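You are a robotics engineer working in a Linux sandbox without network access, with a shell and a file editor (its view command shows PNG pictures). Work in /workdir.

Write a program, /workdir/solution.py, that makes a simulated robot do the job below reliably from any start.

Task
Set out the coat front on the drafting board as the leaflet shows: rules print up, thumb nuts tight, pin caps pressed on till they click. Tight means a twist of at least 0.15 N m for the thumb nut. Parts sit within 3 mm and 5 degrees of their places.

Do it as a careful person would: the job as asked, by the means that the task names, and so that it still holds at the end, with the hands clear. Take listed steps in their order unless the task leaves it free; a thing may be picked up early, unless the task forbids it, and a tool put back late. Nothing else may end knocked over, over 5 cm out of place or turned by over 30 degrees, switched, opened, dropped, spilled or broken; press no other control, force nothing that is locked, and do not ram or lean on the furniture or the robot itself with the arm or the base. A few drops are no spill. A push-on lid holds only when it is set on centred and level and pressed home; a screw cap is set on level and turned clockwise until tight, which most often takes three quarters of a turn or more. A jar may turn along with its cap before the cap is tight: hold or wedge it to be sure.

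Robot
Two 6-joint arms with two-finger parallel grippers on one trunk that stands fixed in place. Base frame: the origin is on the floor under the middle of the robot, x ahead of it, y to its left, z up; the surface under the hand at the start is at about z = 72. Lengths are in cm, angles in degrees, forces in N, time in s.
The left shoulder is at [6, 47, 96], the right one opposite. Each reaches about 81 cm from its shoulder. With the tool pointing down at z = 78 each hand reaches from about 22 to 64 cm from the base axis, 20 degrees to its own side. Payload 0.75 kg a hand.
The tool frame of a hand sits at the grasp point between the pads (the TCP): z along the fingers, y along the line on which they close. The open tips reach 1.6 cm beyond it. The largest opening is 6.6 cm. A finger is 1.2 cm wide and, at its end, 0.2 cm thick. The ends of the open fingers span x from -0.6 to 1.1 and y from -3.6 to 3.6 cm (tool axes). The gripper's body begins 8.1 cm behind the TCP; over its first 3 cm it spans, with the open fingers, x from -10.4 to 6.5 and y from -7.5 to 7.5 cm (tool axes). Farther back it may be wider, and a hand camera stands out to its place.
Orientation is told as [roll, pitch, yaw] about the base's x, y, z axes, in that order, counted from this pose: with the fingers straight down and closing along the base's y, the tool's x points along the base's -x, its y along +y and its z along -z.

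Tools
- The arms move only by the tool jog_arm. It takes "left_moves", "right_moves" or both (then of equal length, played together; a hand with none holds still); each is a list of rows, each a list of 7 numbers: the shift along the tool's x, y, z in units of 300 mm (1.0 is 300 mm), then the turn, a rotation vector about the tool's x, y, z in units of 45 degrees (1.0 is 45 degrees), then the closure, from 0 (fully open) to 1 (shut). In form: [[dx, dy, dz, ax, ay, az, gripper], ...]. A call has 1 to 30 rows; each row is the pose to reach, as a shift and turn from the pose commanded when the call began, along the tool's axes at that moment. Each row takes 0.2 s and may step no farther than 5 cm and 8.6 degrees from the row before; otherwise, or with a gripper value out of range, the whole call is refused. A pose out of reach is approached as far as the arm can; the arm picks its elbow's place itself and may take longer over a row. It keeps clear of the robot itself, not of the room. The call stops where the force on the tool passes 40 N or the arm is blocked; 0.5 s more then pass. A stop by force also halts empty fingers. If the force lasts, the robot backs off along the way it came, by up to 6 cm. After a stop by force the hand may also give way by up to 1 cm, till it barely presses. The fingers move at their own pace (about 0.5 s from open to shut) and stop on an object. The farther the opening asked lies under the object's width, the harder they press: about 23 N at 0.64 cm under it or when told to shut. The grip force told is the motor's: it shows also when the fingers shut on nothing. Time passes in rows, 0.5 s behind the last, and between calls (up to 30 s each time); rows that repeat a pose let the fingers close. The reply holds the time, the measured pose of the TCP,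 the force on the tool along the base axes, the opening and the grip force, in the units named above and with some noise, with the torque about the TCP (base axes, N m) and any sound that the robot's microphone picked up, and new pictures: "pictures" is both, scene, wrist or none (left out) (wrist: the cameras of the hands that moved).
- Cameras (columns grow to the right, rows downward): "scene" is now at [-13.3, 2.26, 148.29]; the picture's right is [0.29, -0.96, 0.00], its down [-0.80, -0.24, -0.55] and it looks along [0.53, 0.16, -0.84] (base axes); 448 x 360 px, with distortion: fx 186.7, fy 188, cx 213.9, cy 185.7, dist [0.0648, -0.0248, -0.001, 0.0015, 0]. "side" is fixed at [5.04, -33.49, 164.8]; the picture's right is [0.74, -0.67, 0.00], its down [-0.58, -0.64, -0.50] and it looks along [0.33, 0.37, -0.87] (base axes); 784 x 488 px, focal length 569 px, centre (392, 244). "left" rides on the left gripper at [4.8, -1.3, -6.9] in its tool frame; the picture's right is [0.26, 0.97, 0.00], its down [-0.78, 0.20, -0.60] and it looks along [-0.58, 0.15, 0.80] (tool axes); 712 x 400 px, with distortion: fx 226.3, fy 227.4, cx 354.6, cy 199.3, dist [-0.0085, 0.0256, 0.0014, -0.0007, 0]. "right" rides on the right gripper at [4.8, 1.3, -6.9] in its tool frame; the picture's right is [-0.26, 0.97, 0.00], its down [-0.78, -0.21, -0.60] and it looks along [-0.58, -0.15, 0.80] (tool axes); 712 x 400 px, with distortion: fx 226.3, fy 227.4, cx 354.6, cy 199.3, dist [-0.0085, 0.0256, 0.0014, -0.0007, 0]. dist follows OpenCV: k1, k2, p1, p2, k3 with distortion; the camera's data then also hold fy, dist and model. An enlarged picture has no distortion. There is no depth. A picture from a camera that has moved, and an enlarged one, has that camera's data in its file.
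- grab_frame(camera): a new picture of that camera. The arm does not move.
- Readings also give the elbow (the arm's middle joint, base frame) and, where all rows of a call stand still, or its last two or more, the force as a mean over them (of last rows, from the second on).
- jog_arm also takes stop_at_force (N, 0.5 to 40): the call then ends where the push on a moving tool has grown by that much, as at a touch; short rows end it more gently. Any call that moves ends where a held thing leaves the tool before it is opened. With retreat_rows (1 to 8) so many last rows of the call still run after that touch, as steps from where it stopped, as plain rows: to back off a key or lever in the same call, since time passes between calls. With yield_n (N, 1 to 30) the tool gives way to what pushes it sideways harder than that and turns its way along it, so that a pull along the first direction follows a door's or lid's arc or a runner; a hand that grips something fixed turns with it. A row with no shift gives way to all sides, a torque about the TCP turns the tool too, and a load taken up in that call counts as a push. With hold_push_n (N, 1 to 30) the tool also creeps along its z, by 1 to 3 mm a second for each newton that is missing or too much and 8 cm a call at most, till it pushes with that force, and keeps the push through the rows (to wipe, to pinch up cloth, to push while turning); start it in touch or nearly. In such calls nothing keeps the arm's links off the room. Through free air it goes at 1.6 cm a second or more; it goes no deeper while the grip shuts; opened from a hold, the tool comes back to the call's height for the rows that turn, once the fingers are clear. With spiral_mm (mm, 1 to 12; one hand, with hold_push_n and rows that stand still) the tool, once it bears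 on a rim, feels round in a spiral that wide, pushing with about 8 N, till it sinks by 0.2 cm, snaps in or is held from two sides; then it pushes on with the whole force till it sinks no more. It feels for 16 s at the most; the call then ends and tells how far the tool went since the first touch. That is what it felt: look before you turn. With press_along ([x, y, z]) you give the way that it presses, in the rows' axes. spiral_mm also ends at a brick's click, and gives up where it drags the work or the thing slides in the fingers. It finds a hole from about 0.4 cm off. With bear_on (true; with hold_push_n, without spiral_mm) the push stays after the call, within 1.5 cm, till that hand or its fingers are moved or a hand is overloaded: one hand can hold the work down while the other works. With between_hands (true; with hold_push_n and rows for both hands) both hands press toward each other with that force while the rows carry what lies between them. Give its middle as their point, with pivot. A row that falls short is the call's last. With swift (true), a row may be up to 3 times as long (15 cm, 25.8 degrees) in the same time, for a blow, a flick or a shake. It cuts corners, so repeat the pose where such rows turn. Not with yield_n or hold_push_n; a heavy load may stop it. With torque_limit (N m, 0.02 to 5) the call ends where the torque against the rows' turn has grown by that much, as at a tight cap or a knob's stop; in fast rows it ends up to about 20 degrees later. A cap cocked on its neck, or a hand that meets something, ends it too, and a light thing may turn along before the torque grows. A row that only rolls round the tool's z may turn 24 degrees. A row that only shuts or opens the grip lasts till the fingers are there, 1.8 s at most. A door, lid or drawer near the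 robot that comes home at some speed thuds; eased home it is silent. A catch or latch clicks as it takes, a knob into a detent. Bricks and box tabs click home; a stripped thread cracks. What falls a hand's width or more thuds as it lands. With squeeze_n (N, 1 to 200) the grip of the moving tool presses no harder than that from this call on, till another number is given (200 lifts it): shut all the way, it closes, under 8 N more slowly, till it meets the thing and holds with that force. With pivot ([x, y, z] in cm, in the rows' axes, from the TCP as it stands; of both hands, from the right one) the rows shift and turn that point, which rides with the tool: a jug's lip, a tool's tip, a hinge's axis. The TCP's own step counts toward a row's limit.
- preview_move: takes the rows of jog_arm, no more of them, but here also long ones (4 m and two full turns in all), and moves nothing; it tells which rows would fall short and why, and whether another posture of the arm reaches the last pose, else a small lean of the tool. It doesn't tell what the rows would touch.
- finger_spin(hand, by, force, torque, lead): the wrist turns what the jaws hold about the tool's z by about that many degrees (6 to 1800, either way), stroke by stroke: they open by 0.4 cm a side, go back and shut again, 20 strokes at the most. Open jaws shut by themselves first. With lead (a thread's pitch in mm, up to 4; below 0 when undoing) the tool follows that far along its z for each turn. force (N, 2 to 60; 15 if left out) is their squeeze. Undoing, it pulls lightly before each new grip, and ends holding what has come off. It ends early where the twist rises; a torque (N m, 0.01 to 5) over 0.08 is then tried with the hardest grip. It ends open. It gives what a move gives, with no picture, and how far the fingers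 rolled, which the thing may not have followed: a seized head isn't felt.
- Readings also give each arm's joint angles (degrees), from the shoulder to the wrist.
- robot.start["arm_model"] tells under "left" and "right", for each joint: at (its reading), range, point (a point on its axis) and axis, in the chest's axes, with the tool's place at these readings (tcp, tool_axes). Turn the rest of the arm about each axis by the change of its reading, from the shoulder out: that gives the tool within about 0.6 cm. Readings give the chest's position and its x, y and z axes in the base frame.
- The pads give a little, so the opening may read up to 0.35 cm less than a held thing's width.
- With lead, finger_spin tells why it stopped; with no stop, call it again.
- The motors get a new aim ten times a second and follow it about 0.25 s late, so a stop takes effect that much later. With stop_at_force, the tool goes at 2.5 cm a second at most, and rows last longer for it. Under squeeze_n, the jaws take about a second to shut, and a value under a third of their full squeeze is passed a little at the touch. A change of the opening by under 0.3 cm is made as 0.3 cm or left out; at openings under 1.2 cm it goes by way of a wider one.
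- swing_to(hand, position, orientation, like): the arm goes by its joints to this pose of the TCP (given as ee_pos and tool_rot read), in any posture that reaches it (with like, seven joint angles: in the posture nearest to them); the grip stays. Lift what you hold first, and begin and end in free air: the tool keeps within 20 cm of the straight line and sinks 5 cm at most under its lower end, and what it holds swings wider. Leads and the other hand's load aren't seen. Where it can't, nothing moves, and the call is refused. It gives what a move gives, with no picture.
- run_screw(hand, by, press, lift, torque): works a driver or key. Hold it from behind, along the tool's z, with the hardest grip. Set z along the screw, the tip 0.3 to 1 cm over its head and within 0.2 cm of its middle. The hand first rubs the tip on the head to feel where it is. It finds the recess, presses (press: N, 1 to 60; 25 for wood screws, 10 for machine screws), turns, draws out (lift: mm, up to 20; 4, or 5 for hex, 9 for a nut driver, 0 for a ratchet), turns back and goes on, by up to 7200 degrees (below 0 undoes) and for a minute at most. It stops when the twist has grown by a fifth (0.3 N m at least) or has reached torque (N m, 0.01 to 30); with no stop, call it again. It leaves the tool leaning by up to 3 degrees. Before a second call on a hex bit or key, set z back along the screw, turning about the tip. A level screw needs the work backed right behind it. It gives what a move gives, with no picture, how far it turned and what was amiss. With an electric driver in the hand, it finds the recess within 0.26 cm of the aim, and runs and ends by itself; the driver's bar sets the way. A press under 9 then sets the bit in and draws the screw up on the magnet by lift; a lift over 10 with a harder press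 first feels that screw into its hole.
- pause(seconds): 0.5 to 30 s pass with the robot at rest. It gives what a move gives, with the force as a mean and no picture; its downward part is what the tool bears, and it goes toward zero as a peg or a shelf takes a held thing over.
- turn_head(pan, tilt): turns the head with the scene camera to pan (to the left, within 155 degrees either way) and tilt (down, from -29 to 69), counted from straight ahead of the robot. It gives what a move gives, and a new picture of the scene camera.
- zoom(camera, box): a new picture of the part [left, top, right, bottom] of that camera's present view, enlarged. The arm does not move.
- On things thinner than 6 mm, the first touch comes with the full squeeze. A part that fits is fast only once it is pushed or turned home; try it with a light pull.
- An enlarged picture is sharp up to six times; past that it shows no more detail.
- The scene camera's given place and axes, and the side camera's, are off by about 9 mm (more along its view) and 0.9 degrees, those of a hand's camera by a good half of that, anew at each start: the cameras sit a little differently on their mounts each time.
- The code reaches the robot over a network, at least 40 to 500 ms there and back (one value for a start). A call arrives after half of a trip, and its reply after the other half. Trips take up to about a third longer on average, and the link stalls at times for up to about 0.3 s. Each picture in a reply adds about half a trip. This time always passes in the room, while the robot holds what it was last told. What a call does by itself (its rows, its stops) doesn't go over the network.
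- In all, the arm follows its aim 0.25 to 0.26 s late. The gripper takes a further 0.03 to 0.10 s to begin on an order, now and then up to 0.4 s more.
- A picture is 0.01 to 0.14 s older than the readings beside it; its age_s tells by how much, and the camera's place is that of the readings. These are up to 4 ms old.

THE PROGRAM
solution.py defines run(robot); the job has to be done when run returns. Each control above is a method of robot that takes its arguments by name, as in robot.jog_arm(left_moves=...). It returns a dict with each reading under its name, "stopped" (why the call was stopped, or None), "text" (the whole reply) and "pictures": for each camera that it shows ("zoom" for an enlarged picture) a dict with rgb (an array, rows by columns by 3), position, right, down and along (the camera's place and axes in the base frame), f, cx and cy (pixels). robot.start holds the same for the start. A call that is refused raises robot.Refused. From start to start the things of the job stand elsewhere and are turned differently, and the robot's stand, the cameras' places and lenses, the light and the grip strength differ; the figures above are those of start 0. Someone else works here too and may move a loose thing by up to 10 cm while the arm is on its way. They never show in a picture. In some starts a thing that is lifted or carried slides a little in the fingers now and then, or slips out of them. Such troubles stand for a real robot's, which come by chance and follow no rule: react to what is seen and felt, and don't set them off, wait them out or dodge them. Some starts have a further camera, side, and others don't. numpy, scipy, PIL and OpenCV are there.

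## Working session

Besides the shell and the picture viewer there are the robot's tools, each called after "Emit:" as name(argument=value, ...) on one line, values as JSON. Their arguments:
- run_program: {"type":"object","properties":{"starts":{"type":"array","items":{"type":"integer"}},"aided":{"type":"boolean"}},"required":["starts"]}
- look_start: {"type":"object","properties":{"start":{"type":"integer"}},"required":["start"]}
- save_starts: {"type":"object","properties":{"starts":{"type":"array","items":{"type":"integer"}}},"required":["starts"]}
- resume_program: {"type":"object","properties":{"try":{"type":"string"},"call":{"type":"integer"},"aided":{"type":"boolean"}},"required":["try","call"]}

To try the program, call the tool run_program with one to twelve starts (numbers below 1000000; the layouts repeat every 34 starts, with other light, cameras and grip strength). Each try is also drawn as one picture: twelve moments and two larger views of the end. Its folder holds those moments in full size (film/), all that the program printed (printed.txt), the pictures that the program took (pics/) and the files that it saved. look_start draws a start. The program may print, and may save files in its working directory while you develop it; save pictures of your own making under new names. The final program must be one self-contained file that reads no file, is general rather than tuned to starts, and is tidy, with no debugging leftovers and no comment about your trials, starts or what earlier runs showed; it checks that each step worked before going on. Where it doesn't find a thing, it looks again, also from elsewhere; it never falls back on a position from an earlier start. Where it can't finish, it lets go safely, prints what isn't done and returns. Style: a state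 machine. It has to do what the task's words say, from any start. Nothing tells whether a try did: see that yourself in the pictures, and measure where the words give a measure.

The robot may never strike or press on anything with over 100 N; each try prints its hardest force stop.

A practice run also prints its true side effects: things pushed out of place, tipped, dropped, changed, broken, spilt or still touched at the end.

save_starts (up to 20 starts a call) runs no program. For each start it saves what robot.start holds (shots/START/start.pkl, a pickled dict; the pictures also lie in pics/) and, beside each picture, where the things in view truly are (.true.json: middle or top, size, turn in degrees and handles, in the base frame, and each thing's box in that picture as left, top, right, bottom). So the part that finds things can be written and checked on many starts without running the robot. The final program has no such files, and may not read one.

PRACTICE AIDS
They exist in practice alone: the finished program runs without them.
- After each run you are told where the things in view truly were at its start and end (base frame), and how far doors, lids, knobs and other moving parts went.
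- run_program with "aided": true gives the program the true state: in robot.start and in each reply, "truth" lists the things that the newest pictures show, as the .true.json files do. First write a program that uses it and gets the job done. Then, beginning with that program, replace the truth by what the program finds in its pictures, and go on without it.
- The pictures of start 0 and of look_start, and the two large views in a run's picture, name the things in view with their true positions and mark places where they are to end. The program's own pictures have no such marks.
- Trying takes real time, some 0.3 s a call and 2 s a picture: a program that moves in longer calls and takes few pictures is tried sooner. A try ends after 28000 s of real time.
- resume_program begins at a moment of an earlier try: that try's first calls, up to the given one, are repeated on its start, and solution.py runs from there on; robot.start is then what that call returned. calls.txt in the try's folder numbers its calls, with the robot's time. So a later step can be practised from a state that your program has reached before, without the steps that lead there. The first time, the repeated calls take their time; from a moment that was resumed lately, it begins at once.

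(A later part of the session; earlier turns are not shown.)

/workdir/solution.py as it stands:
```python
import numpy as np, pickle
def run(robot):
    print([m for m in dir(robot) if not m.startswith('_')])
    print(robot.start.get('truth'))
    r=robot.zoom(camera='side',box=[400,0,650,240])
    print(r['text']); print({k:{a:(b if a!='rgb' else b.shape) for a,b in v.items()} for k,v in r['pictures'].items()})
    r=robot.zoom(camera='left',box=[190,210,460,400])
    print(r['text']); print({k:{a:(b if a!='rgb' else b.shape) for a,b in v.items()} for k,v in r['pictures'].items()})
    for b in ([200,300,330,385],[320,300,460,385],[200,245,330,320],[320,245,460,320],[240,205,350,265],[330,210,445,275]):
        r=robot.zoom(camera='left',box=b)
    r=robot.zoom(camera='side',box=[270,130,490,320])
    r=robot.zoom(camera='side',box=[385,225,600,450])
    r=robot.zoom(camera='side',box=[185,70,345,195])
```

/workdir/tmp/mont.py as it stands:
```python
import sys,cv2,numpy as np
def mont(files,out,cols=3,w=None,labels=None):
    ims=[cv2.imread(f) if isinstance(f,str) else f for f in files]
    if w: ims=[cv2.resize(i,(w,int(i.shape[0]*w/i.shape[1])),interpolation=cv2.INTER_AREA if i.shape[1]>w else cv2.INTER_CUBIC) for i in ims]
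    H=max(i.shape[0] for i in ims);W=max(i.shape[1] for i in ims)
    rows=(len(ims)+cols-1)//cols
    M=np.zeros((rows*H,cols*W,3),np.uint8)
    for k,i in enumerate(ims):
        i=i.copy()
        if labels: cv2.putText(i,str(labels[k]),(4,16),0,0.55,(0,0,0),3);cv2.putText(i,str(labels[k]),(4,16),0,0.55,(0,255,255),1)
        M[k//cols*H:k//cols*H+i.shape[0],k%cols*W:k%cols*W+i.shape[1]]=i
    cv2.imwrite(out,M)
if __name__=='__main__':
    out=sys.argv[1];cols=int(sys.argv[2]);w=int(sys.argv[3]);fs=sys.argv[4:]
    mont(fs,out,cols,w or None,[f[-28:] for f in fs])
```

View /workdir/tmp/m1.png

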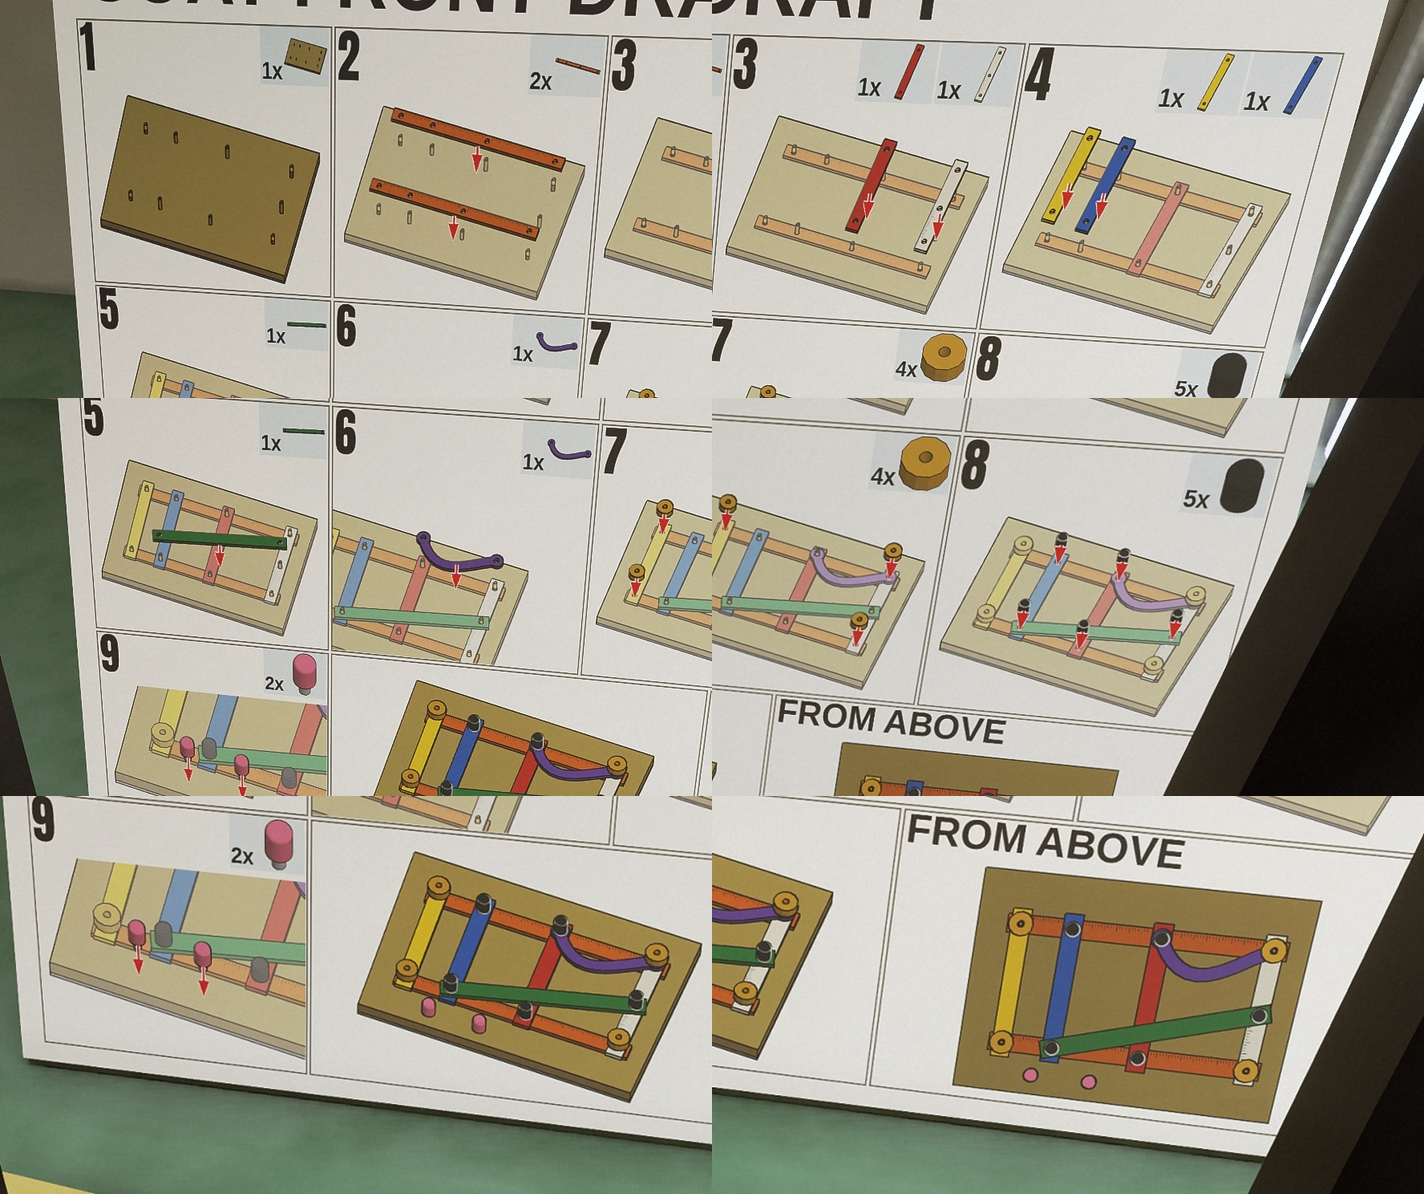

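View /workdir/tmp/m2.png

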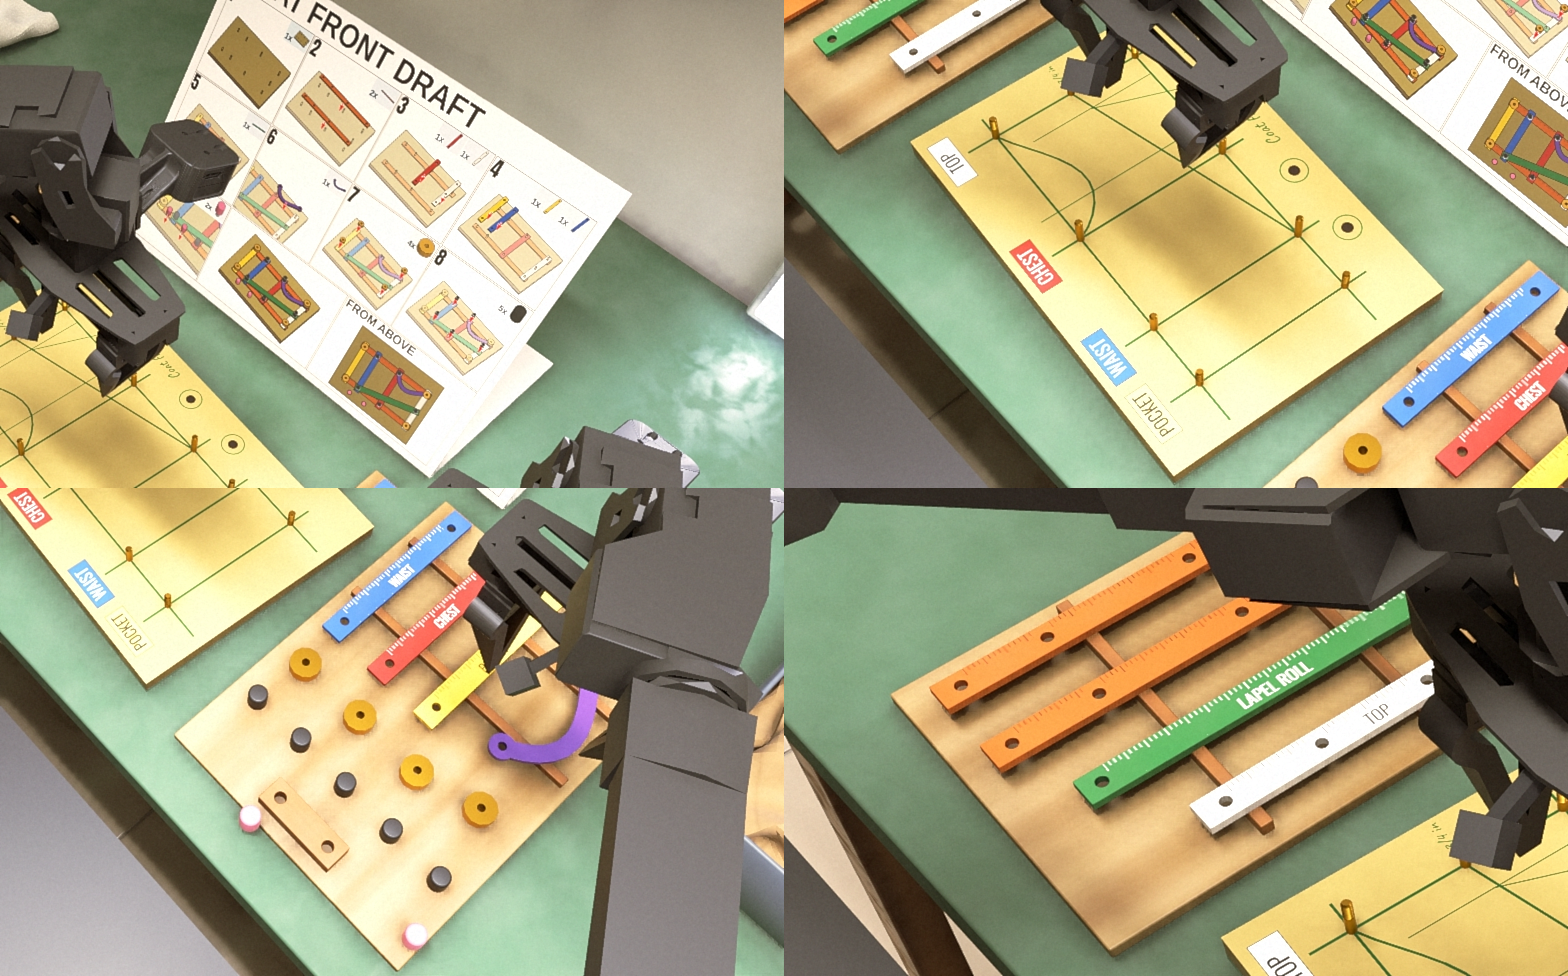

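```bash
cd /workdir; mkdir -p dev; cat > dev/base0.py <<'E'
import numpy as np, pickle, time, cv2
from scipy.spatial.transform import Rotation as Rot
R0=np.diag([-1.,1.,-1.])
def rot_of(rpy): return Rot.from_euler('xyz',rpy,degrees=True).as_matrix()@R0
def rpy_of(R): return Rot.from_matrix(R@R0).as_euler('xyz',degrees=True)
def down(yaw,tilt=0.):
    return Rot.from_euler('z',yaw,degrees=True).as_matrix()@Rot.from_euler('y',-tilt,degrees=True).as_matrix()@R0
class Bot:
    def __init__(s,robot):
        s.r=robot; s.last=robot.start; s.grip={'left':0.,'right':0.}; s.log=[]
    def pose(s,h): return np.array(s.last[h+'_ee_pos']),rot_of(s.last[h+'_tool_rot'])
    def call(s,name,**k):
        t=time.time()
        r=getattr(s.r,name)(**k)
        if 'left_ee_pos' in r: s.last=r
        s.log.append((name,k,{a:b for a,b in r.items() if a!='pictures'},{c:{a:b for a,b in p.items() if a!='rgb'} for c,p in r.get('pictures',{}).items()},time.time()-t))
        return r
    def rows(s,h,p,R,step=4.,turn=7.5,grip=None,hold=0):
        p0,Ra=s.pose(h)
        d=Ra.T@(np.array(p)-p0); w=Rot.from_matrix(Ra.T@R).as_rotvec(degrees=True)
        n=int(max(1,np.ceil(np.linalg.norm(d)/step),np.ceil(np.linalg.norm(w)/turn)))
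        if grip is not None: s.grip[h]=grip
        rows=[list(d*(i+1)/n/30)+list(w*(i+1)/n/45)+[s.grip[h]] for i in range(n)]
        return [[float(x) for x in r] for r in rows+[rows[-1]]*hold]
    def go(s,h,p,R=None,step=4.,turn=7.5,grip=None,hold=0,**k):
        if R is None: R=s.pose(h)[1]
        while True:
            rows=s.rows(h,p,R,step,turn,grip,hold)
            r=s.call('jog_arm',**{h+'_moves':rows[:30]},**k)
            if len(rows)<=30 or r['stopped']: return r
    def show(s,h,tag=''):
        l=s.last
        print(tag,'t',l['time'],l[h+'_ee_pos'],l[h+'_tool_rot'],'F',l[h+'_contact_force'],'T',l[h+'_ft_torque'],'op',l[h+'_opening'],l[h+'_grasp_force'],'q',l[h+'_joint angles'],l['stopped'] or '')
    def save(s): pickle.dump(s.log,open('log.pkl','wb'))
E
cat dev/base0.py > solution.py; cat >> solution.py <<'E'
def run(robot):
    b=Bot(robot)
    import os; print(os.getcwd(), os.cpu_count())
    L='left';Rr='right'
    for p,yaw,tilt in (((36,12,95),0,0),((36,12,86),0,0),((42,20,86),-90,0),((40,6,86),90,0),((36,24,82),-45,0),((36,22,80),0,0),((40,12,84),-45,25),((36,44,90),0,0),((36,44,80),0,0)):
        r=b.go(L,p,down(yaw,tilt)); b.show(L,'go')
        r=b.go(L,p,down(yaw,tilt),pictures='wrist'); b.show(L,'go2')
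        if yaw==0 and p[2]==80 and p[1]==22:
            b.call('zoom',camera='left',box=[237,0,475,133])
            b.call('zoom',camera='left',box=[237,100,475,233])
    print(r['text'])
    b.go(L,(36,44,90),down(0))
    for g in (0.3,0.6,0.75,1.0):
        b.go(L,(36,44,90),down(0),grip=g,hold=3,pictures='wrist'); b.show(L,'grip')
    for p,yaw,tilt in (((30,-20,92),0,0),((32,-20,84),0,0),((44,-20,84),0,0),((30,-20,80),0,0)):
        r=b.go(Rr,p,down(yaw,tilt)); b.show(Rr,'go')
        r=b.go(Rr,p,down(yaw,tilt),pictures='wrist'); b.show(Rr,'go2')
    b.call('zoom',camera='right',box=[237,0,475,133])
    b.call('grab_frame',camera='scene')
    b.call('grab_frame',camera='side')
    print([ (n,round(t,2)) for n,k,r,p,t in b.log])
    b.save()
E
```

```text
(no output)
```

Emit:
run_program(starts=[0])

```text
start 0: the program ran to its end; ended at 46 s after 36 calls; force stops 0; side effects: none; picture: runs/005_start0/film.png
truly, at the start (base frame, cm): drafting board middle [42.4, 11.6, 74.2], turned 85.0 degrees; long drafting rule middle [44.5, 51.7, 73.8], turned -2.0 degrees; long drafting rule middle [44.2, 46.5, 73.8], turned -2.0 degrees; top line rule middle [43.8, 36.1, 73.8], turned -2.0 degrees; chest line rule middle [51.0, -16.0, 73.8], turned 0.0 degrees; waist line rule middle [51.0, -11.0, 73.8], turned 0.0 degrees; pocket line rule middle [51.0, -21.0, 73.8], turned 0.0 degrees; lapel rule middle [44.0, 41.3, 73.8], turned -2.0 degrees; armhole template middle [51.6, -28.1, 73.8], turned 0.0 degrees; button peg middle [30.1, -31.7, 74.3], turned 168.0 degrees; button peg middle [27.5, -17.6, 73.5], turned 36.0 degrees; thumb nut middle [39.5, -11.5, 73.5], turned 90.0 degrees; thumb nut middle [39.5, -17.5, 73.5], turned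 90.0 degrees; thumb nut middle [39.5, -23.5, 73.5], turned 90.0 degrees; thumb nut middle [40.9, -28.7, 73.5], turned -175.0 degrees; pin cap middle [34.8, -10.9, 73.6], turned 90.0 degrees
truly, at the end (base frame, cm): drafting board middle [42.4, 11.6, 74.2], turned 85.0 degrees; long drafting rule middle [44.5, 51.7, 73.8], turned -2.0 degrees; long drafting rule middle [44.2, 46.5, 73.8], turned -2.0 degrees; top line rule middle [43.8, 36.1, 73.8], turned -2.0 degrees; chest line rule middle [51.0, -16.0, 73.8], turned 0.0 degrees; waist line rule middle [51.0, -11.0, 73.8], turned 0.0 degrees; pocket line rule middle [51.0, -21.0, 73.8], turned 0.0 degrees; lapel rule middle [44.0, 41.3, 73.8], turned -2.0 degrees; armhole template middle [51.6, -28.1, 73.8], turned 0.0 degrees; button peg middle [30.1, -31.7, 74.3], turned 168.0 degrees; button peg middle [27.5, -17.6, 73.5], turned 36.0 degrees; thumb nut middle [39.5, -11.5, 73.5], turned 90.0 degrees; thumb nut middle [39.5, -17.5, 73.5], turned 90.0 degrees; thumb nut middle [39.5, -23.5, 73.5], turned 90.0 degrees; thumb nut middle [40.9, -28.7, 73.5], turned -175.0 degrees; pin cap middle [34.8, -15.7, 73.6], turned 90.0 degrees
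, 1.0, 0.0], [0.0, 0.0, 1.0]]
head pan, tilt: [17.0, 56.6]
grip t 32.6 [36.0, 43.99, 90.07] [0.0, 0.3, 0.2] F [0.0, -0.8, -6.8] T [0.06, -0.1, 0.01] op 4.6 0.1 q [5.6, -1.8, 0.0, 124.3, 0.1, 57.8, 5.8] 
grip t 34.0 [36.3, 44.03, 90.22] [0.0, -0.7, 0.1] F [7.2, -0.8, -1.9] T [-0.08, 0.12, -0.06] op 2.6 0.0 q [5.6, -2.1, 0.0, 124.3, -0.1, 57.1, 5.8] 
grip t 35.4 [36.25, 44.04, 90.15] [0.0, -0.7, 0.1] F [6.1, -0.7, 0.0] T [0.09, 0.11, -0.03] op 1.69 0.1 q [5.6, -2.2, 0.0, 124.6, -0.1, 56.9, 5.8] 
grip t 36.8 [35.87, 44.04, 90.06] [0.0, 0.1, 0.1] F [6.5, -0.3, 0.6] T [-0.09, -0.05, 0.1] op 0.0 18.6 q [5.6, -2.2, 0.0, 124.8, 0.0, 57.6, 5.7] 
go t 38.2 [30.39, -19.78, 92.38] [0.1, -0.8, 0.4] F [0.9, 1.8, 4.1] T [0.03, 0.08, 0.09] op 6.6 0.0 q [48.4, 6.3, 0.0, 109.0, -0.5, 64.2, 48.1] 
go2 t 39.0 [29.99, -20.01, 91.86] [0.0, -0.2, 0.2] F [1.9, 1.7, 2.7] T [-0.09, -0.03, 0.17] op 6.6 0.1 q [48.4, 6.3, 0.0, 110.1, -0.1, 63.5, 48.3] 
go t 40.2 [31.88, -20.16, 84.12] [-0.2, 0.2, -0.5] F [0.0, 2.0, 3.7] T [-0.07, 0.04, -0.16] op 6.6 0.0 q [46.1, 16.4, 0.0, 112.9, 0.0, 51.0, 46.6] 
go2 t 40.9 [31.89, -20.1, 83.88] [-0.1, 0.2, -0.1] F [-0.9, 0.8, 3.1] T [-0.11, 0.03, -0.1] op 6.6 0.0 q [46.1, 16.7, 0.0, 112.9, 0.1, 50.6, 46.0] 
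go t 42.3 [43.8, -20.19, 83.61] [-0.2, 0.4, -0.3] F [-8.6, -6.2, 1.4] T [0.0, -0.09, -0.1] op 6.6 0.1 q [35.3, 31.0, 0.0, 89.1, 0.2, 60.4, 35.5] 
go2 t 43.1 [44.02, -20.05, 83.84] [-0.1, 0.3, 0.0] F [-8.2, -5.0, 0.2] T [0.03, -0.06, -0.13] op 6.6 0.0 q [35.3, 31.1, 0.0, 88.4, 0.2, 60.8, 35.1] 
go t 44.5 [30.14, -20.18, 79.71] [-0.3, -0.1, 0.5] F [5.9, 5.7, -4.7] T [0.0, 0.08, 0.13] op 6.6 0.1 q [48.2, 20.5, 0.0, 117.6, -0.4, 42.1, 47.9] 
go2 t 45.3 [30.0, -20.06, 79.94] [-0.1, -0.4, 0.1] F [5.6, 4.3, -5.1] T [0.05, -0.1, 0.2] op 6.6 0.0 q [48.4, 20.1, 0.0, 117.8, -0.4, 42.0, 48.6] 
[('jog_arm', 0.64), ('jog_arm', 0.82), ('jog_arm', 0.58), ('jog_arm', 0.8), ('jog_arm', 1.4), ('jog_arm', 1.07), ('jog_arm', 2.53), ('jog_arm', 1.01), ('jog_arm', 2.15), ('jog_arm', 1.01), ('jog_arm', 0.99), ('jog_arm', 0.84), ('zoom', 0.49), ('zoom', 0.51), ('jog_arm', 0.96), ('jog_arm', 1.1), ('jog_arm', 1.16), ('jog_arm', 0.87), ('jog_arm', 0.61), ('jog_arm', 0.9), ('jog_arm', 0.59), ('jog_arm', 1.06), ('jog_arm', 1.04), ('jog_arm', 1.06), ('jog_arm', 1.1), ('jog_arm', 0.69), ('jog_arm', 0.92), ('jog_arm', 0.61), ('jog_arm', 0.94), ('jog_arm', 0.66), ('jog_arm', 0.78), ('jog_arm', 0.65), ('jog_arm', 0.81), ('zoom', 0.41), ('grab_frame', 0.33), ('grab_frame', 0.47)]
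```

```bash
cd /workdir; ls runs; d=$(ls -d runs/*|tail -1); cat $d/printed.txt; ls $d $d/pics
```

```text
002_start1
004_start0
005_start0
/workdir/runs/005_start0 2
go t 1.2 [36.11, 11.88, 94.32] [0.2, 0.3, 0.1] F [8.3, -10.1, -0.2] T [0.1, 0.01, 0.09] op 6.6 0.0 q [49.4, 23.0, 0.0, 80.4, 0.1, 76.9, 49.4] 
go2 t 1.9 [35.88, 12.12, 94.81] [0.3, 0.4, 0.1] F [4.5, -5.8, -1.8] T [-0.05, -0.13, 0.08] op 6.6 0.1 q [49.4, 22.2, 0.0, 80.8, 0.1, 77.5, 49.4] 
go t 3.1 [36.33, 11.64, 87.48] [-1.2, -1.0, -0.3] F [0.6, -1.3, 3.3] T [0.01, 0.08, 0.13] op 6.6 0.1 q [49.3, 26.8, 0.0, 88.1, 0.1, 63.6, 49.0] 
go2 t 3.9 [36.0, 12.08, 86.0] [-0.3, -0.3, 0.0] F [1.7, -0.9, 3.4] T [0.04, 0.11, -0.1] op 6.6 0.1 q [49.3, 27.8, 0.0, 89.6, 0.0, 62.3, 49.3] 
go t 6.9 [41.52, 19.88, 85.0] [-1.2, 0.7, -89.8] F [8.6, -7.5, -2.6] T [0.04, 0.05, 0.12] op 6.6 0.1 q [37.3, 27.5, 0.0, 92.3, 0.1, 61.6, -52.6] 
go2 t 7.7 [41.94, 20.16, 86.04] [-0.1, 0.0, -89.9] F [7.7, -7.8, -4.0] T [-0.07, 0.03, 0.13] op 6.6 0.0 q [36.7, 26.0, 0.0, 92.5, 0.0, 61.5, -53.3] 
go t 13.1 [40.18, 6.3, 86.59] [-0.5, -0.2, 89.5] F [-8.4, 11.7, 0.1] T [-0.09, 0.01, -0.11] op 6.6 0.1 q [50.2, 41.1, 0.0, 64.6, -0.5, 74.0, 139.7] 
go2 t 13.8 [40.14, 6.04, 86.18] [-0.3, 0.1, 90.1] F [-6.6, 8.0, 1.9] T [0.12, 0.02, -0.14] op 6.6 0.1 q [50.2, 41.6, 0.0, 64.5, -0.1, 73.6, 140.2] 
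go t 18.2 [35.85, 23.72, 81.37] [-0.4, 0.2, -44.6] F [6.9, -5.9, -3.6] T [0.13, 0.03, 0.04] op 6.6 0.1 q [37.7, 20.7, 0.0, 112.7, 0.6, 46.9, -7.3] 
go2 t 19.0 [35.86, 23.93, 81.9] [-0.1, -0.3, -45.1] F [7.3, -6.6, -4.5] T [-0.06, 0.0, 0.17] op 6.6 0.0 q [37.6, 19.5, 0.0, 113.3, 0.2, 46.9, -7.7] 
go t 21.0 [36.06, 22.35, 80.62] [0.0, 0.0, -0.6] F [-5.8, 5.8, 1.5] T [0.14, 0.02, -0.14] op 6.6 0.0 q [39.4, 22.9, 0.0, 110.8, 0.1, 46.3, 38.7] 
go2 t 21.8 [36.01, 21.92, 79.97] [0.1, 0.0, 0.3] F [-5.4, 6.0, 2.2] T [0.07, 0.06, -0.18] op 6.6 0.1 q [39.9, 24.1, 0.0, 110.3, -0.1, 45.7, 40.2] 
go t 24.1 [39.9, 12.29, 83.29] [0.4, -24.2, -44.4] F [-4.0, 3.2, -0.5] T [0.14, 0.06, 0.04] op 6.6 0.1 q [46.2, 23.8, 0.0, 106.8, -2.6, 25.3, 3.9] 
go2 t 24.9 [39.85, 11.93, 83.52] [0.0, -24.4, -45.3] F [-0.4, -0.5, -7.0] T [-0.07, -0.06, 0.05] op 6.6 0.1 q [46.2, 23.8, 0.0, 106.3, -0.8, 25.6, 1.5] 
go t 27.3 [36.11, 43.69, 89.75] [-2.2, -0.1, -0.3] F [2.2, -0.6, -5.5] T [-0.03, -0.07, 0.2] op 6.6 0.0 q [4.8, -1.6, 0.0, 124.8, 2.7, 56.6, 3.0] 
go2 t 28.1 [36.03, 44.19, 89.97] [0.1, -0.3, 0.1] F [1.7, 0.9, -5.6] T [-0.06, -0.11, -0.09] op 6.6 0.1 q [5.4, -2.1, 0.0, 124.8, -0.1, 57.0, 5.5] 
go t 29.2 [36.54, 43.84, 81.02] [0.0, -1.0, 0.1] F [3.5, 0.3, 2.8] T [-0.01, 0.01, -0.09] op 6.6 0.0 q [6.0, 10.9, 0.0, 130.2, -0.2, 38.0, 6.3] 
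go2 t 30.0 [36.12, 43.82, 79.89] [0.0, -0.2, -0.3] F [1.4, -1.2, 3.9] T [0.02, 0.1, 0.06] op 6.6 0.1 q [6.0, 12.6, 0.0, 130.8, 0.0, 36.4, 5.7] 
time: 30.0
left_ee_pos: [36.12, 43.82, 79.89]
left_tool_rot: [0.0, -0.2, -0.3]
left_contact_force: [1.4, -1.2, 3.9]
left_ft_torque: [0.02, 0.1, 0.06]
left_opening: 6.6
left_grasp_force: 0.1
left_joint angles: [6.0, 12.6, 0.0, 130.8, 0.0, 36.4, 5.7]
left_elbow: [18.3, 45.71, 124.0]
right_ee_pos: [38.99, -28.35, 99.63]
right_tool_rot: [-0.4, 1.1, 0.2]
right_contact_force: [-0.9, -0.3, -0.7]
right_ft_torque: [-0.01, -0.02, -0.04]
right_opening: 6.6
right_grasp_force: 0.1
right_joint angles: [29.4, 5.6, 0.0, 95.3, 0.2, 80.3, 29.1]
right_elbow: [13.7, -42.71, 125.3]
left joints allow a turn about the tool's z of: [180.0, -170.0]
chest position: [0.0, 0.01, 95.99]
chest axes: [[1.0, 0.0, 0.0], [0.0, 1.0, 0.0], [0.0, 0.0, 1.0]]
head pan, tilt: [17.0, 56.6]
grip t 32.6 [36.0, 43.99, 90.07] [0.0, 0.3, 0.2] F [0.0, -0.8, -6.8] T [0.06, -0.1, 0.01] op 4.6 0.1 q [5.6, -1.8, 0.0, 124.3, 0.1, 57.8, 5.8] 
grip t 34.0 [36.3, 44.03, 90.22] [0.0, -0.7, 0.1] F [7.2, -0.8, -1.9] T [-0.08, 0.12, -0.06] op 2.6 0.0 q [5.6, -2.1, 0.0, 124.3, -0.1, 57.1, 5.8] 
grip t 35.4 [36.25, 44.04, 90.15] [0.0, -0.7, 0.1] F [6.1, -0.7, 0.0] T [0.09, 0.11, -0.03] op 1.69 0.1 q [5.6, -2.2, 0.0, 124.6, -0.1, 56.9, 5.8] 
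grip t 36.8 [35.87, 44.04, 90.06] [0.0, 0.1, 0.1] F [6.5, -0.3, 0.6] T [-0.09, -0.05, 0.1] op 0.0 18.6 q [5.6, -2.2, 0.0, 124.8, 0.0, 57.6, 5.7] 
go t 38.2 [30.39, -19.78, 92.38] [0.1, -0.8, 0.4] F [0.9, 1.8, 4.1] T [0.03, 0.08, 0.09] op 6.6 0.0 q [48.4, 6.3, 0.0, 109.0, -0.5, 64.2, 48.1] 
go2 t 39.0 [29.99, -20.01, 91.86] [0.0, -0.2, 0.2] F [1.9, 1.7, 2.7] T [-0.09, -0.03, 0.17] op 6.6 0.1 q [48.4, 6.3, 0.0, 110.1, -0.1, 63.5, 48.3] 
go t 40.2 [31.88, -20.16, 84.12] [-0.2, 0.2, -0.5] F [0.0, 2.0, 3.7] T [-0.07, 0.04, -0.16] op 6.6 0.0 q [46.1, 16.4, 0.0, 112.9, 0.0, 51.0, 46.6] 
go2 t 40.9 [31.89, -20.1, 83.88] [-0.1, 0.2, -0.1] F [-0.9, 0.8, 3.1] T [-0.11, 0.03, -0.1] op 6.6 0.0 q [46.1, 16.7, 0.0, 112.9, 0.1, 50.6, 46.0] 
go t 42.3 [43.8, -20.19, 83.61] [-0.2, 0.4, -0.3] F [-8.6, -6.2, 1.4] T [0.0, -0.09, -0.1] op 6.6 0.1 q [35.3, 31.0, 0.0, 89.1, 0.2, 60.4, 35.5] 
go2 t 43.1 [44.02, -20.05, 83.84] [-0.1, 0.3, 0.0] F [-8.2, -5.0, 0.2] T [0.03, -0.06, -0.13] op 6.6 0.0 q [35.3, 31.1, 0.0, 88.4, 0.2, 60.8, 35.1] 
go t 44.5 [30.14, -20.18, 79.71] [-0.3, -0.1, 0.5] F [5.9, 5.7, -4.7] T [0.0, 0.08, 0.13] op 6.6 0.1 q [48.2, 20.5, 0.0, 117.6, -0.4, 42.1, 47.9] 
go2 t 45.3 [30.0, -20.06, 79.94] [-0.1, -0.4, 0.1] F [5.6, 4.3, -5.1] T [0.05, -0.1, 0.2] op 6.6 0.0 q [48.4, 20.1, 0.0, 117.8, -0.4, 42.0, 48.6] 
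[('jog_arm', 0.64), ('jog_arm', 0.82), ('jog_arm', 0.58), ('jog_arm', 0.8), ('jog_arm', 1.4), ('jog_arm', 1.07), ('jog_arm', 2.53), ('jog_arm', 1.01), ('jog_arm', 2.15), ('jog_arm', 1.01), ('jog_arm', 0.99), ('jog_arm', 0.84), ('zoom', 0.49), ('zoom', 0.51), ('jog_arm', 0.96), ('jog_arm', 1.1), ('jog_arm', 1.16), ('jog_arm', 0.87), ('jog_arm', 0.61), ('jog_arm', 0.9), ('jog_arm', 0.59), ('jog_arm', 1.06), ('jog_arm', 1.04), ('jog_arm', 1.06), ('jog_arm', 1.1), ('jog_arm', 0.69), ('jog_arm', 0.92), ('jog_arm', 0.61), ('jog_arm', 0.94), ('jog_arm', 0.66), ('jog_arm', 0.78), ('jog_arm', 0.65), ('jog_arm', 0.81), ('zoom', 0.41), ('grab_frame', 0.33), ('grab_frame', 0.47)]
runs/005_start0:
calls.txt
film
film.png
log.pkl
pics
printed.txt
solution.py

runs/005_start0/pics:
000_left.json
000_left.png
000_right.json
000_right.png
000_scene.json
000_scene.png
000_side.json
000_side.png
002_left.json
002_left.png
004_left.json
004_left.png
007_left.json
007_left.png
010_left.json
010_left.png
013_left.json
013_left.png
015_left.json
015_left.png
016_zoom.json
016_zoom.png
017_zoom.json
017_zoom.png
020_left.json
020_left.png
022_left.json
022_left.png
025_left.json
025_left.png
027_left.json
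027_left.png
028_left.json
028_left.png
029_left.json
029_left.png
031_left.json
031_left.png
033_right.json
033_right.png
035_right.json
035_right.png
038_right.json
038_right.png
040_right.json
040_right.png
041_zoom.json
041_zoom.png
042_scene.json
042_scene.png
043_side.json
043_side.png
```

```bash
cd /workdir/runs/005_start0/pics; python3 ../../../tmp/mont.py ../../../tmp/m1.png 2 0 002_left.png 007_left.png 015_left.png 016_zoom.png 022_left.png 028_left.png 035_right.png 041_zoom.png
```

```text
(no output)
```

View /workdir/tmp/m1.png

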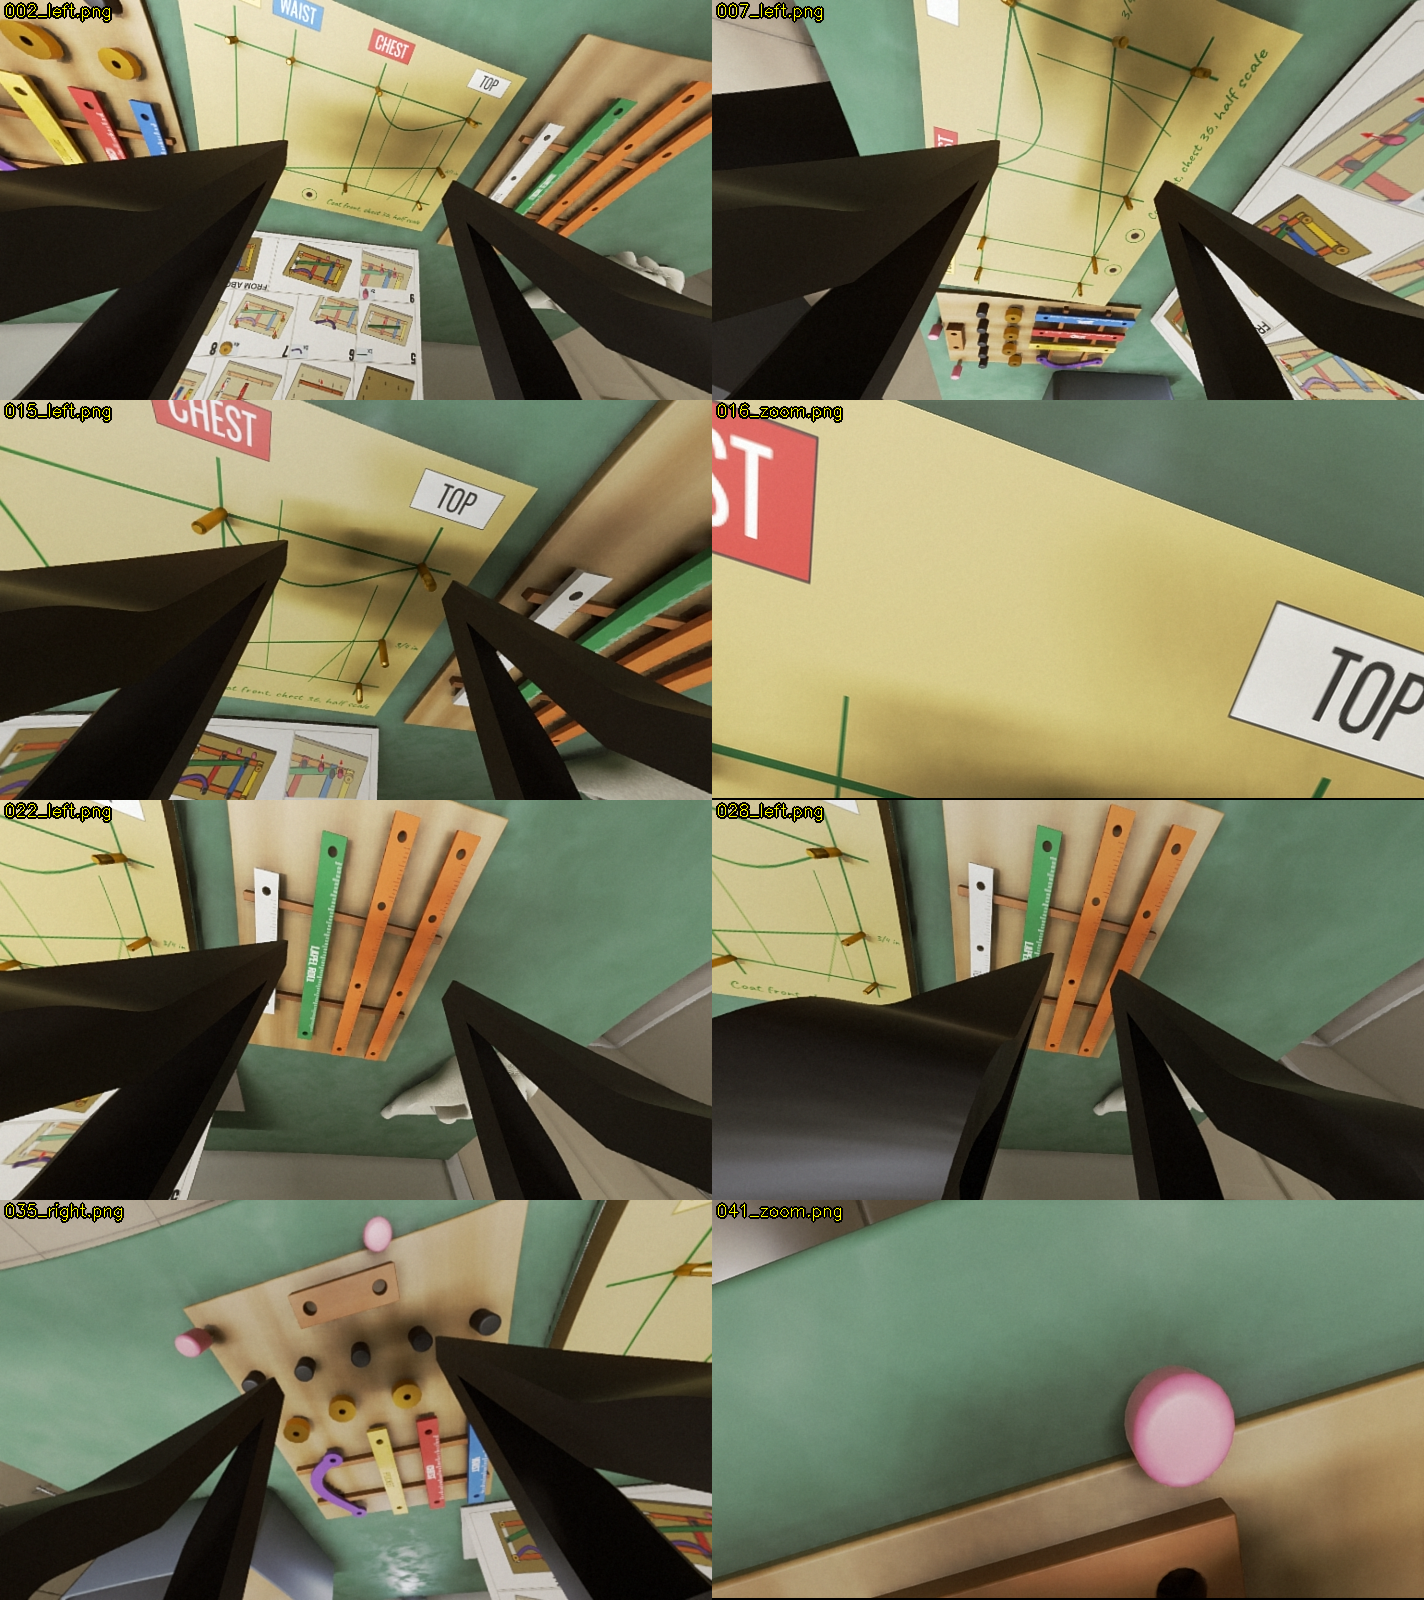

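```bash
cd /workdir; cat shots/11/pics/000_side.json; echo; python3 -c "
import json
for t in json.load(open('shots/11/pics/000_side.true.json'))['things']: print(t['name'],t.get('box'))"
cat dev/base0.py > solution.py; cat >> solution.py <<'E'
def run(robot):
    b=Bot(robot)
    L='left';Rr='right'
    b.go(L,(25,65,105),down(0))
    b.go(Rr,(25,-60,105),down(0))
    b.call('grab_frame',camera='side')
    def tiles(x0,y0,x1,y1,z):
        w,h=784/z,488/z
        nx=int(np.ceil((x1-x0)/(w-6)));ny=int(np.ceil((y1-y0)/(h-6)))
        for j in range(ny):
            for i in range(nx):
                x=int(x0+i*(w-6));y=int(y0+j*(h-6))
                b.call('zoom',camera='side',box=[x,y,int(x+w),int(y+h)])
    tiles(135,160,700,420,5)
    b.go(L,(42,12,90),down(0,20)); b.go(L,(42,12,90),down(0,20),pictures='wrist')
    b.go(L,(46,10,88),down(-30,35)); b.go(L,(46,10,88),down(-30,35),pictures='wrist')
    b.save()
E
```

```text
{"position": [53.59, 2.54, 182.51], "right": [-0.1059, 0.9944, 0.0], "down": [0.9818, 0.1045, -0.1583], "along": [-0.1575, -0.0168, -0.9874], "f": 655.3, "cx": 392.0, "cy": 244.0, "age_s": 0.077}
drafting board [365, 187, 526, 406]
long drafting rule [650, 227, 681, 404]
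long drafting rule [618, 222, 650, 398]
top line rule [559, 249, 584, 348]
chest line rule [237, 264, 264, 365]
waist line rule [267, 268, 294, 368]
pocket line rule [206, 261, 234, 361]
lapel rule [588, 232, 618, 377]
armhole template [163, 269, 199, 352]
button peg [314, 182, 324, 193]
button peg [186, 165, 199, 177]
thumb nut [279, 240, 296, 256]
thumb nut [243, 236, 260, 252]
thumb nut [208, 232, 225, 248]
thumb nut [172, 228, 189, 244]
pin cap [290, 216, 301, 227]
```

Emit:
run_program(starts=[11])

```text
start 11: the program ran to its end; ended at 15 s after 19 calls; force stops 0; side effects: none; picture: runs/006_start11/film.png
truly, at the start (base frame, cm): drafting board middle [44.1, 10.8, 74.2], turned -178.0 degrees; long drafting rule middle [43.2, 46.7, 73.8], turned -3.0 degrees; long drafting rule middle [42.9, 41.5, 73.8], turned -3.0 degrees; top line rule middle [42.4, 31.1, 73.8], turned -3.0 degrees; chest line rule middle [51.0, -21.0, 73.8], turned 0.0 degrees; waist line rule middle [51.0, -16.0, 73.8], turned 0.0 degrees; pocket line rule middle [51.0, -26.0, 73.8], turned 0.0 degrees; lapel rule middle [42.7, 36.3, 73.8], turned -3.0 degrees; armhole template middle [51.6, -33.1, 73.8], turned 0.0 degrees; button peg middle [28.7, -12.6, 73.5], turned 35.0 degrees; button peg middle [28.5, -34.0, 74.3], turned -20.0 degrees; thumb nut middle [39.5, -16.5, 73.5], turned 90.0 degrees; thumb nut middle [39.5, -22.5, 73.5], turned 90.0 degrees; thumb nut middle [39.5, -28.5, 73.5], turned 90.0 degrees; thumb nut middle [39.5, -34.5, 73.5], turned 90.0 degrees; pin cap middle [34.8, -15.9, 73.6], turned 90.0 degrees
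truly, at the end (base frame, cm): drafting board middle [44.1, 10.8, 74.2], turned -178.0 degrees; long drafting rule middle [43.2, 46.7, 73.8], turned -3.0 degrees; long drafting rule middle [42.9, 41.5, 73.8], turned -3.0 degrees; top line rule middle [42.4, 31.1, 73.8], turned -3.0 degrees; chest line rule middle [51.0, -21.0, 73.8], turned 0.0 degrees; waist line rule middle [51.0, -16.0, 73.8], turned 0.0 degrees; pocket line rule middle [51.0, -26.0, 73.8], turned 0.0 degrees; lapel rule middle [42.7, 36.3, 73.8], turned -3.0 degrees; armhole template middle [51.6, -33.1, 73.8], turned 0.0 degrees; button peg middle [28.7, -12.6, 73.5], turned 35.0 degrees; button peg middle [28.5, -34.0, 74.3], turned -20.0 degrees; thumb nut middle [39.5, -16.5, 73.5], turned 90.0 degrees; thumb nut middle [39.5, -22.5, 73.5], turned 90.0 degrees; thumb nut middle [39.5, -28.5, 73.5], turned 90.0 degrees; thumb nut middle [39.5, -34.5, 73.5], turned 90.0 degrees; pin cap middle [34.8, -15.9, 73.6], turned 90.0 degrees
```

```bash
cd /workdir; ls runs/006_start11/pics | tr '\n' ' '; python3 - <<'E'
import cv2,glob,json,numpy as np
fs=sorted(glob.glob('runs/006_start11/pics/*zoom.png'))
F=655.3*5
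M=np.zeros((488*5,784*5,3),np.uint8)
for f in fs:
    j=json.load(open(f[:-3]+'json')); im=cv2.imread(f)
    s=F/j['f']
    A=np.array([[s,0,392*5-s*j['cx']],[0,s,244*5-s*j['cy']]])
    w=cv2.warpAffine(im,A,(784*5,488*5),flags=cv2.INTER_CUBIC)
    m=cv2.warpAffine(np.ones(im.shape[:2],np.uint8),A,(784*5,488*5),flags=cv2.INTER_NEAREST)
    m=cv2.erode(m,np.ones((5,5),np.uint8))>0
    M[m]=w[m]
print(j)
cv2.imwrite('tmp/mosaic11.png',M)
cv2.imwrite('tmp/m1.png',M[880:2100,1750:3500])
cv2.imwrite('tmp/m2.png',M[800:1950,700:1700])
E
```

```text
000_left.json 000_left.png 000_right.json 000_right.png 000_scene.json 000_scene.png 000_side.json 000_side.png 004_side.json 004_side.png 005_zoom.json 005_zoom.png 006_zoom.json 006_zoom.png 007_zoom.json 007_zoom.png 008_zoom.json 008_zoom.png 009_zoom.json 009_zoom.png 010_zoom.json 010_zoom.png 011_zoom.json 011_zoom.png 012_zoom.json 012_zoom.png 013_zoom.json 013_zoom.png 014_zoom.json 014_zoom.png 015_zoom.json 015_zoom.png 016_zoom.json 016_zoom.png 019_left.json 019_left.png 021_left.json 021_left.png {'position': [53.59, 2.54, 182.51], 'right': [-0.1059, 0.9944, 0.0], 'down': [0.9818, 0.1045, -0.1583], 'along': [-0.1575, -0.0168, -0.9874], 'f': 3293.5, 'cx': -980.0, 'cy': -497.3, 'age_s': 0.099}
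```

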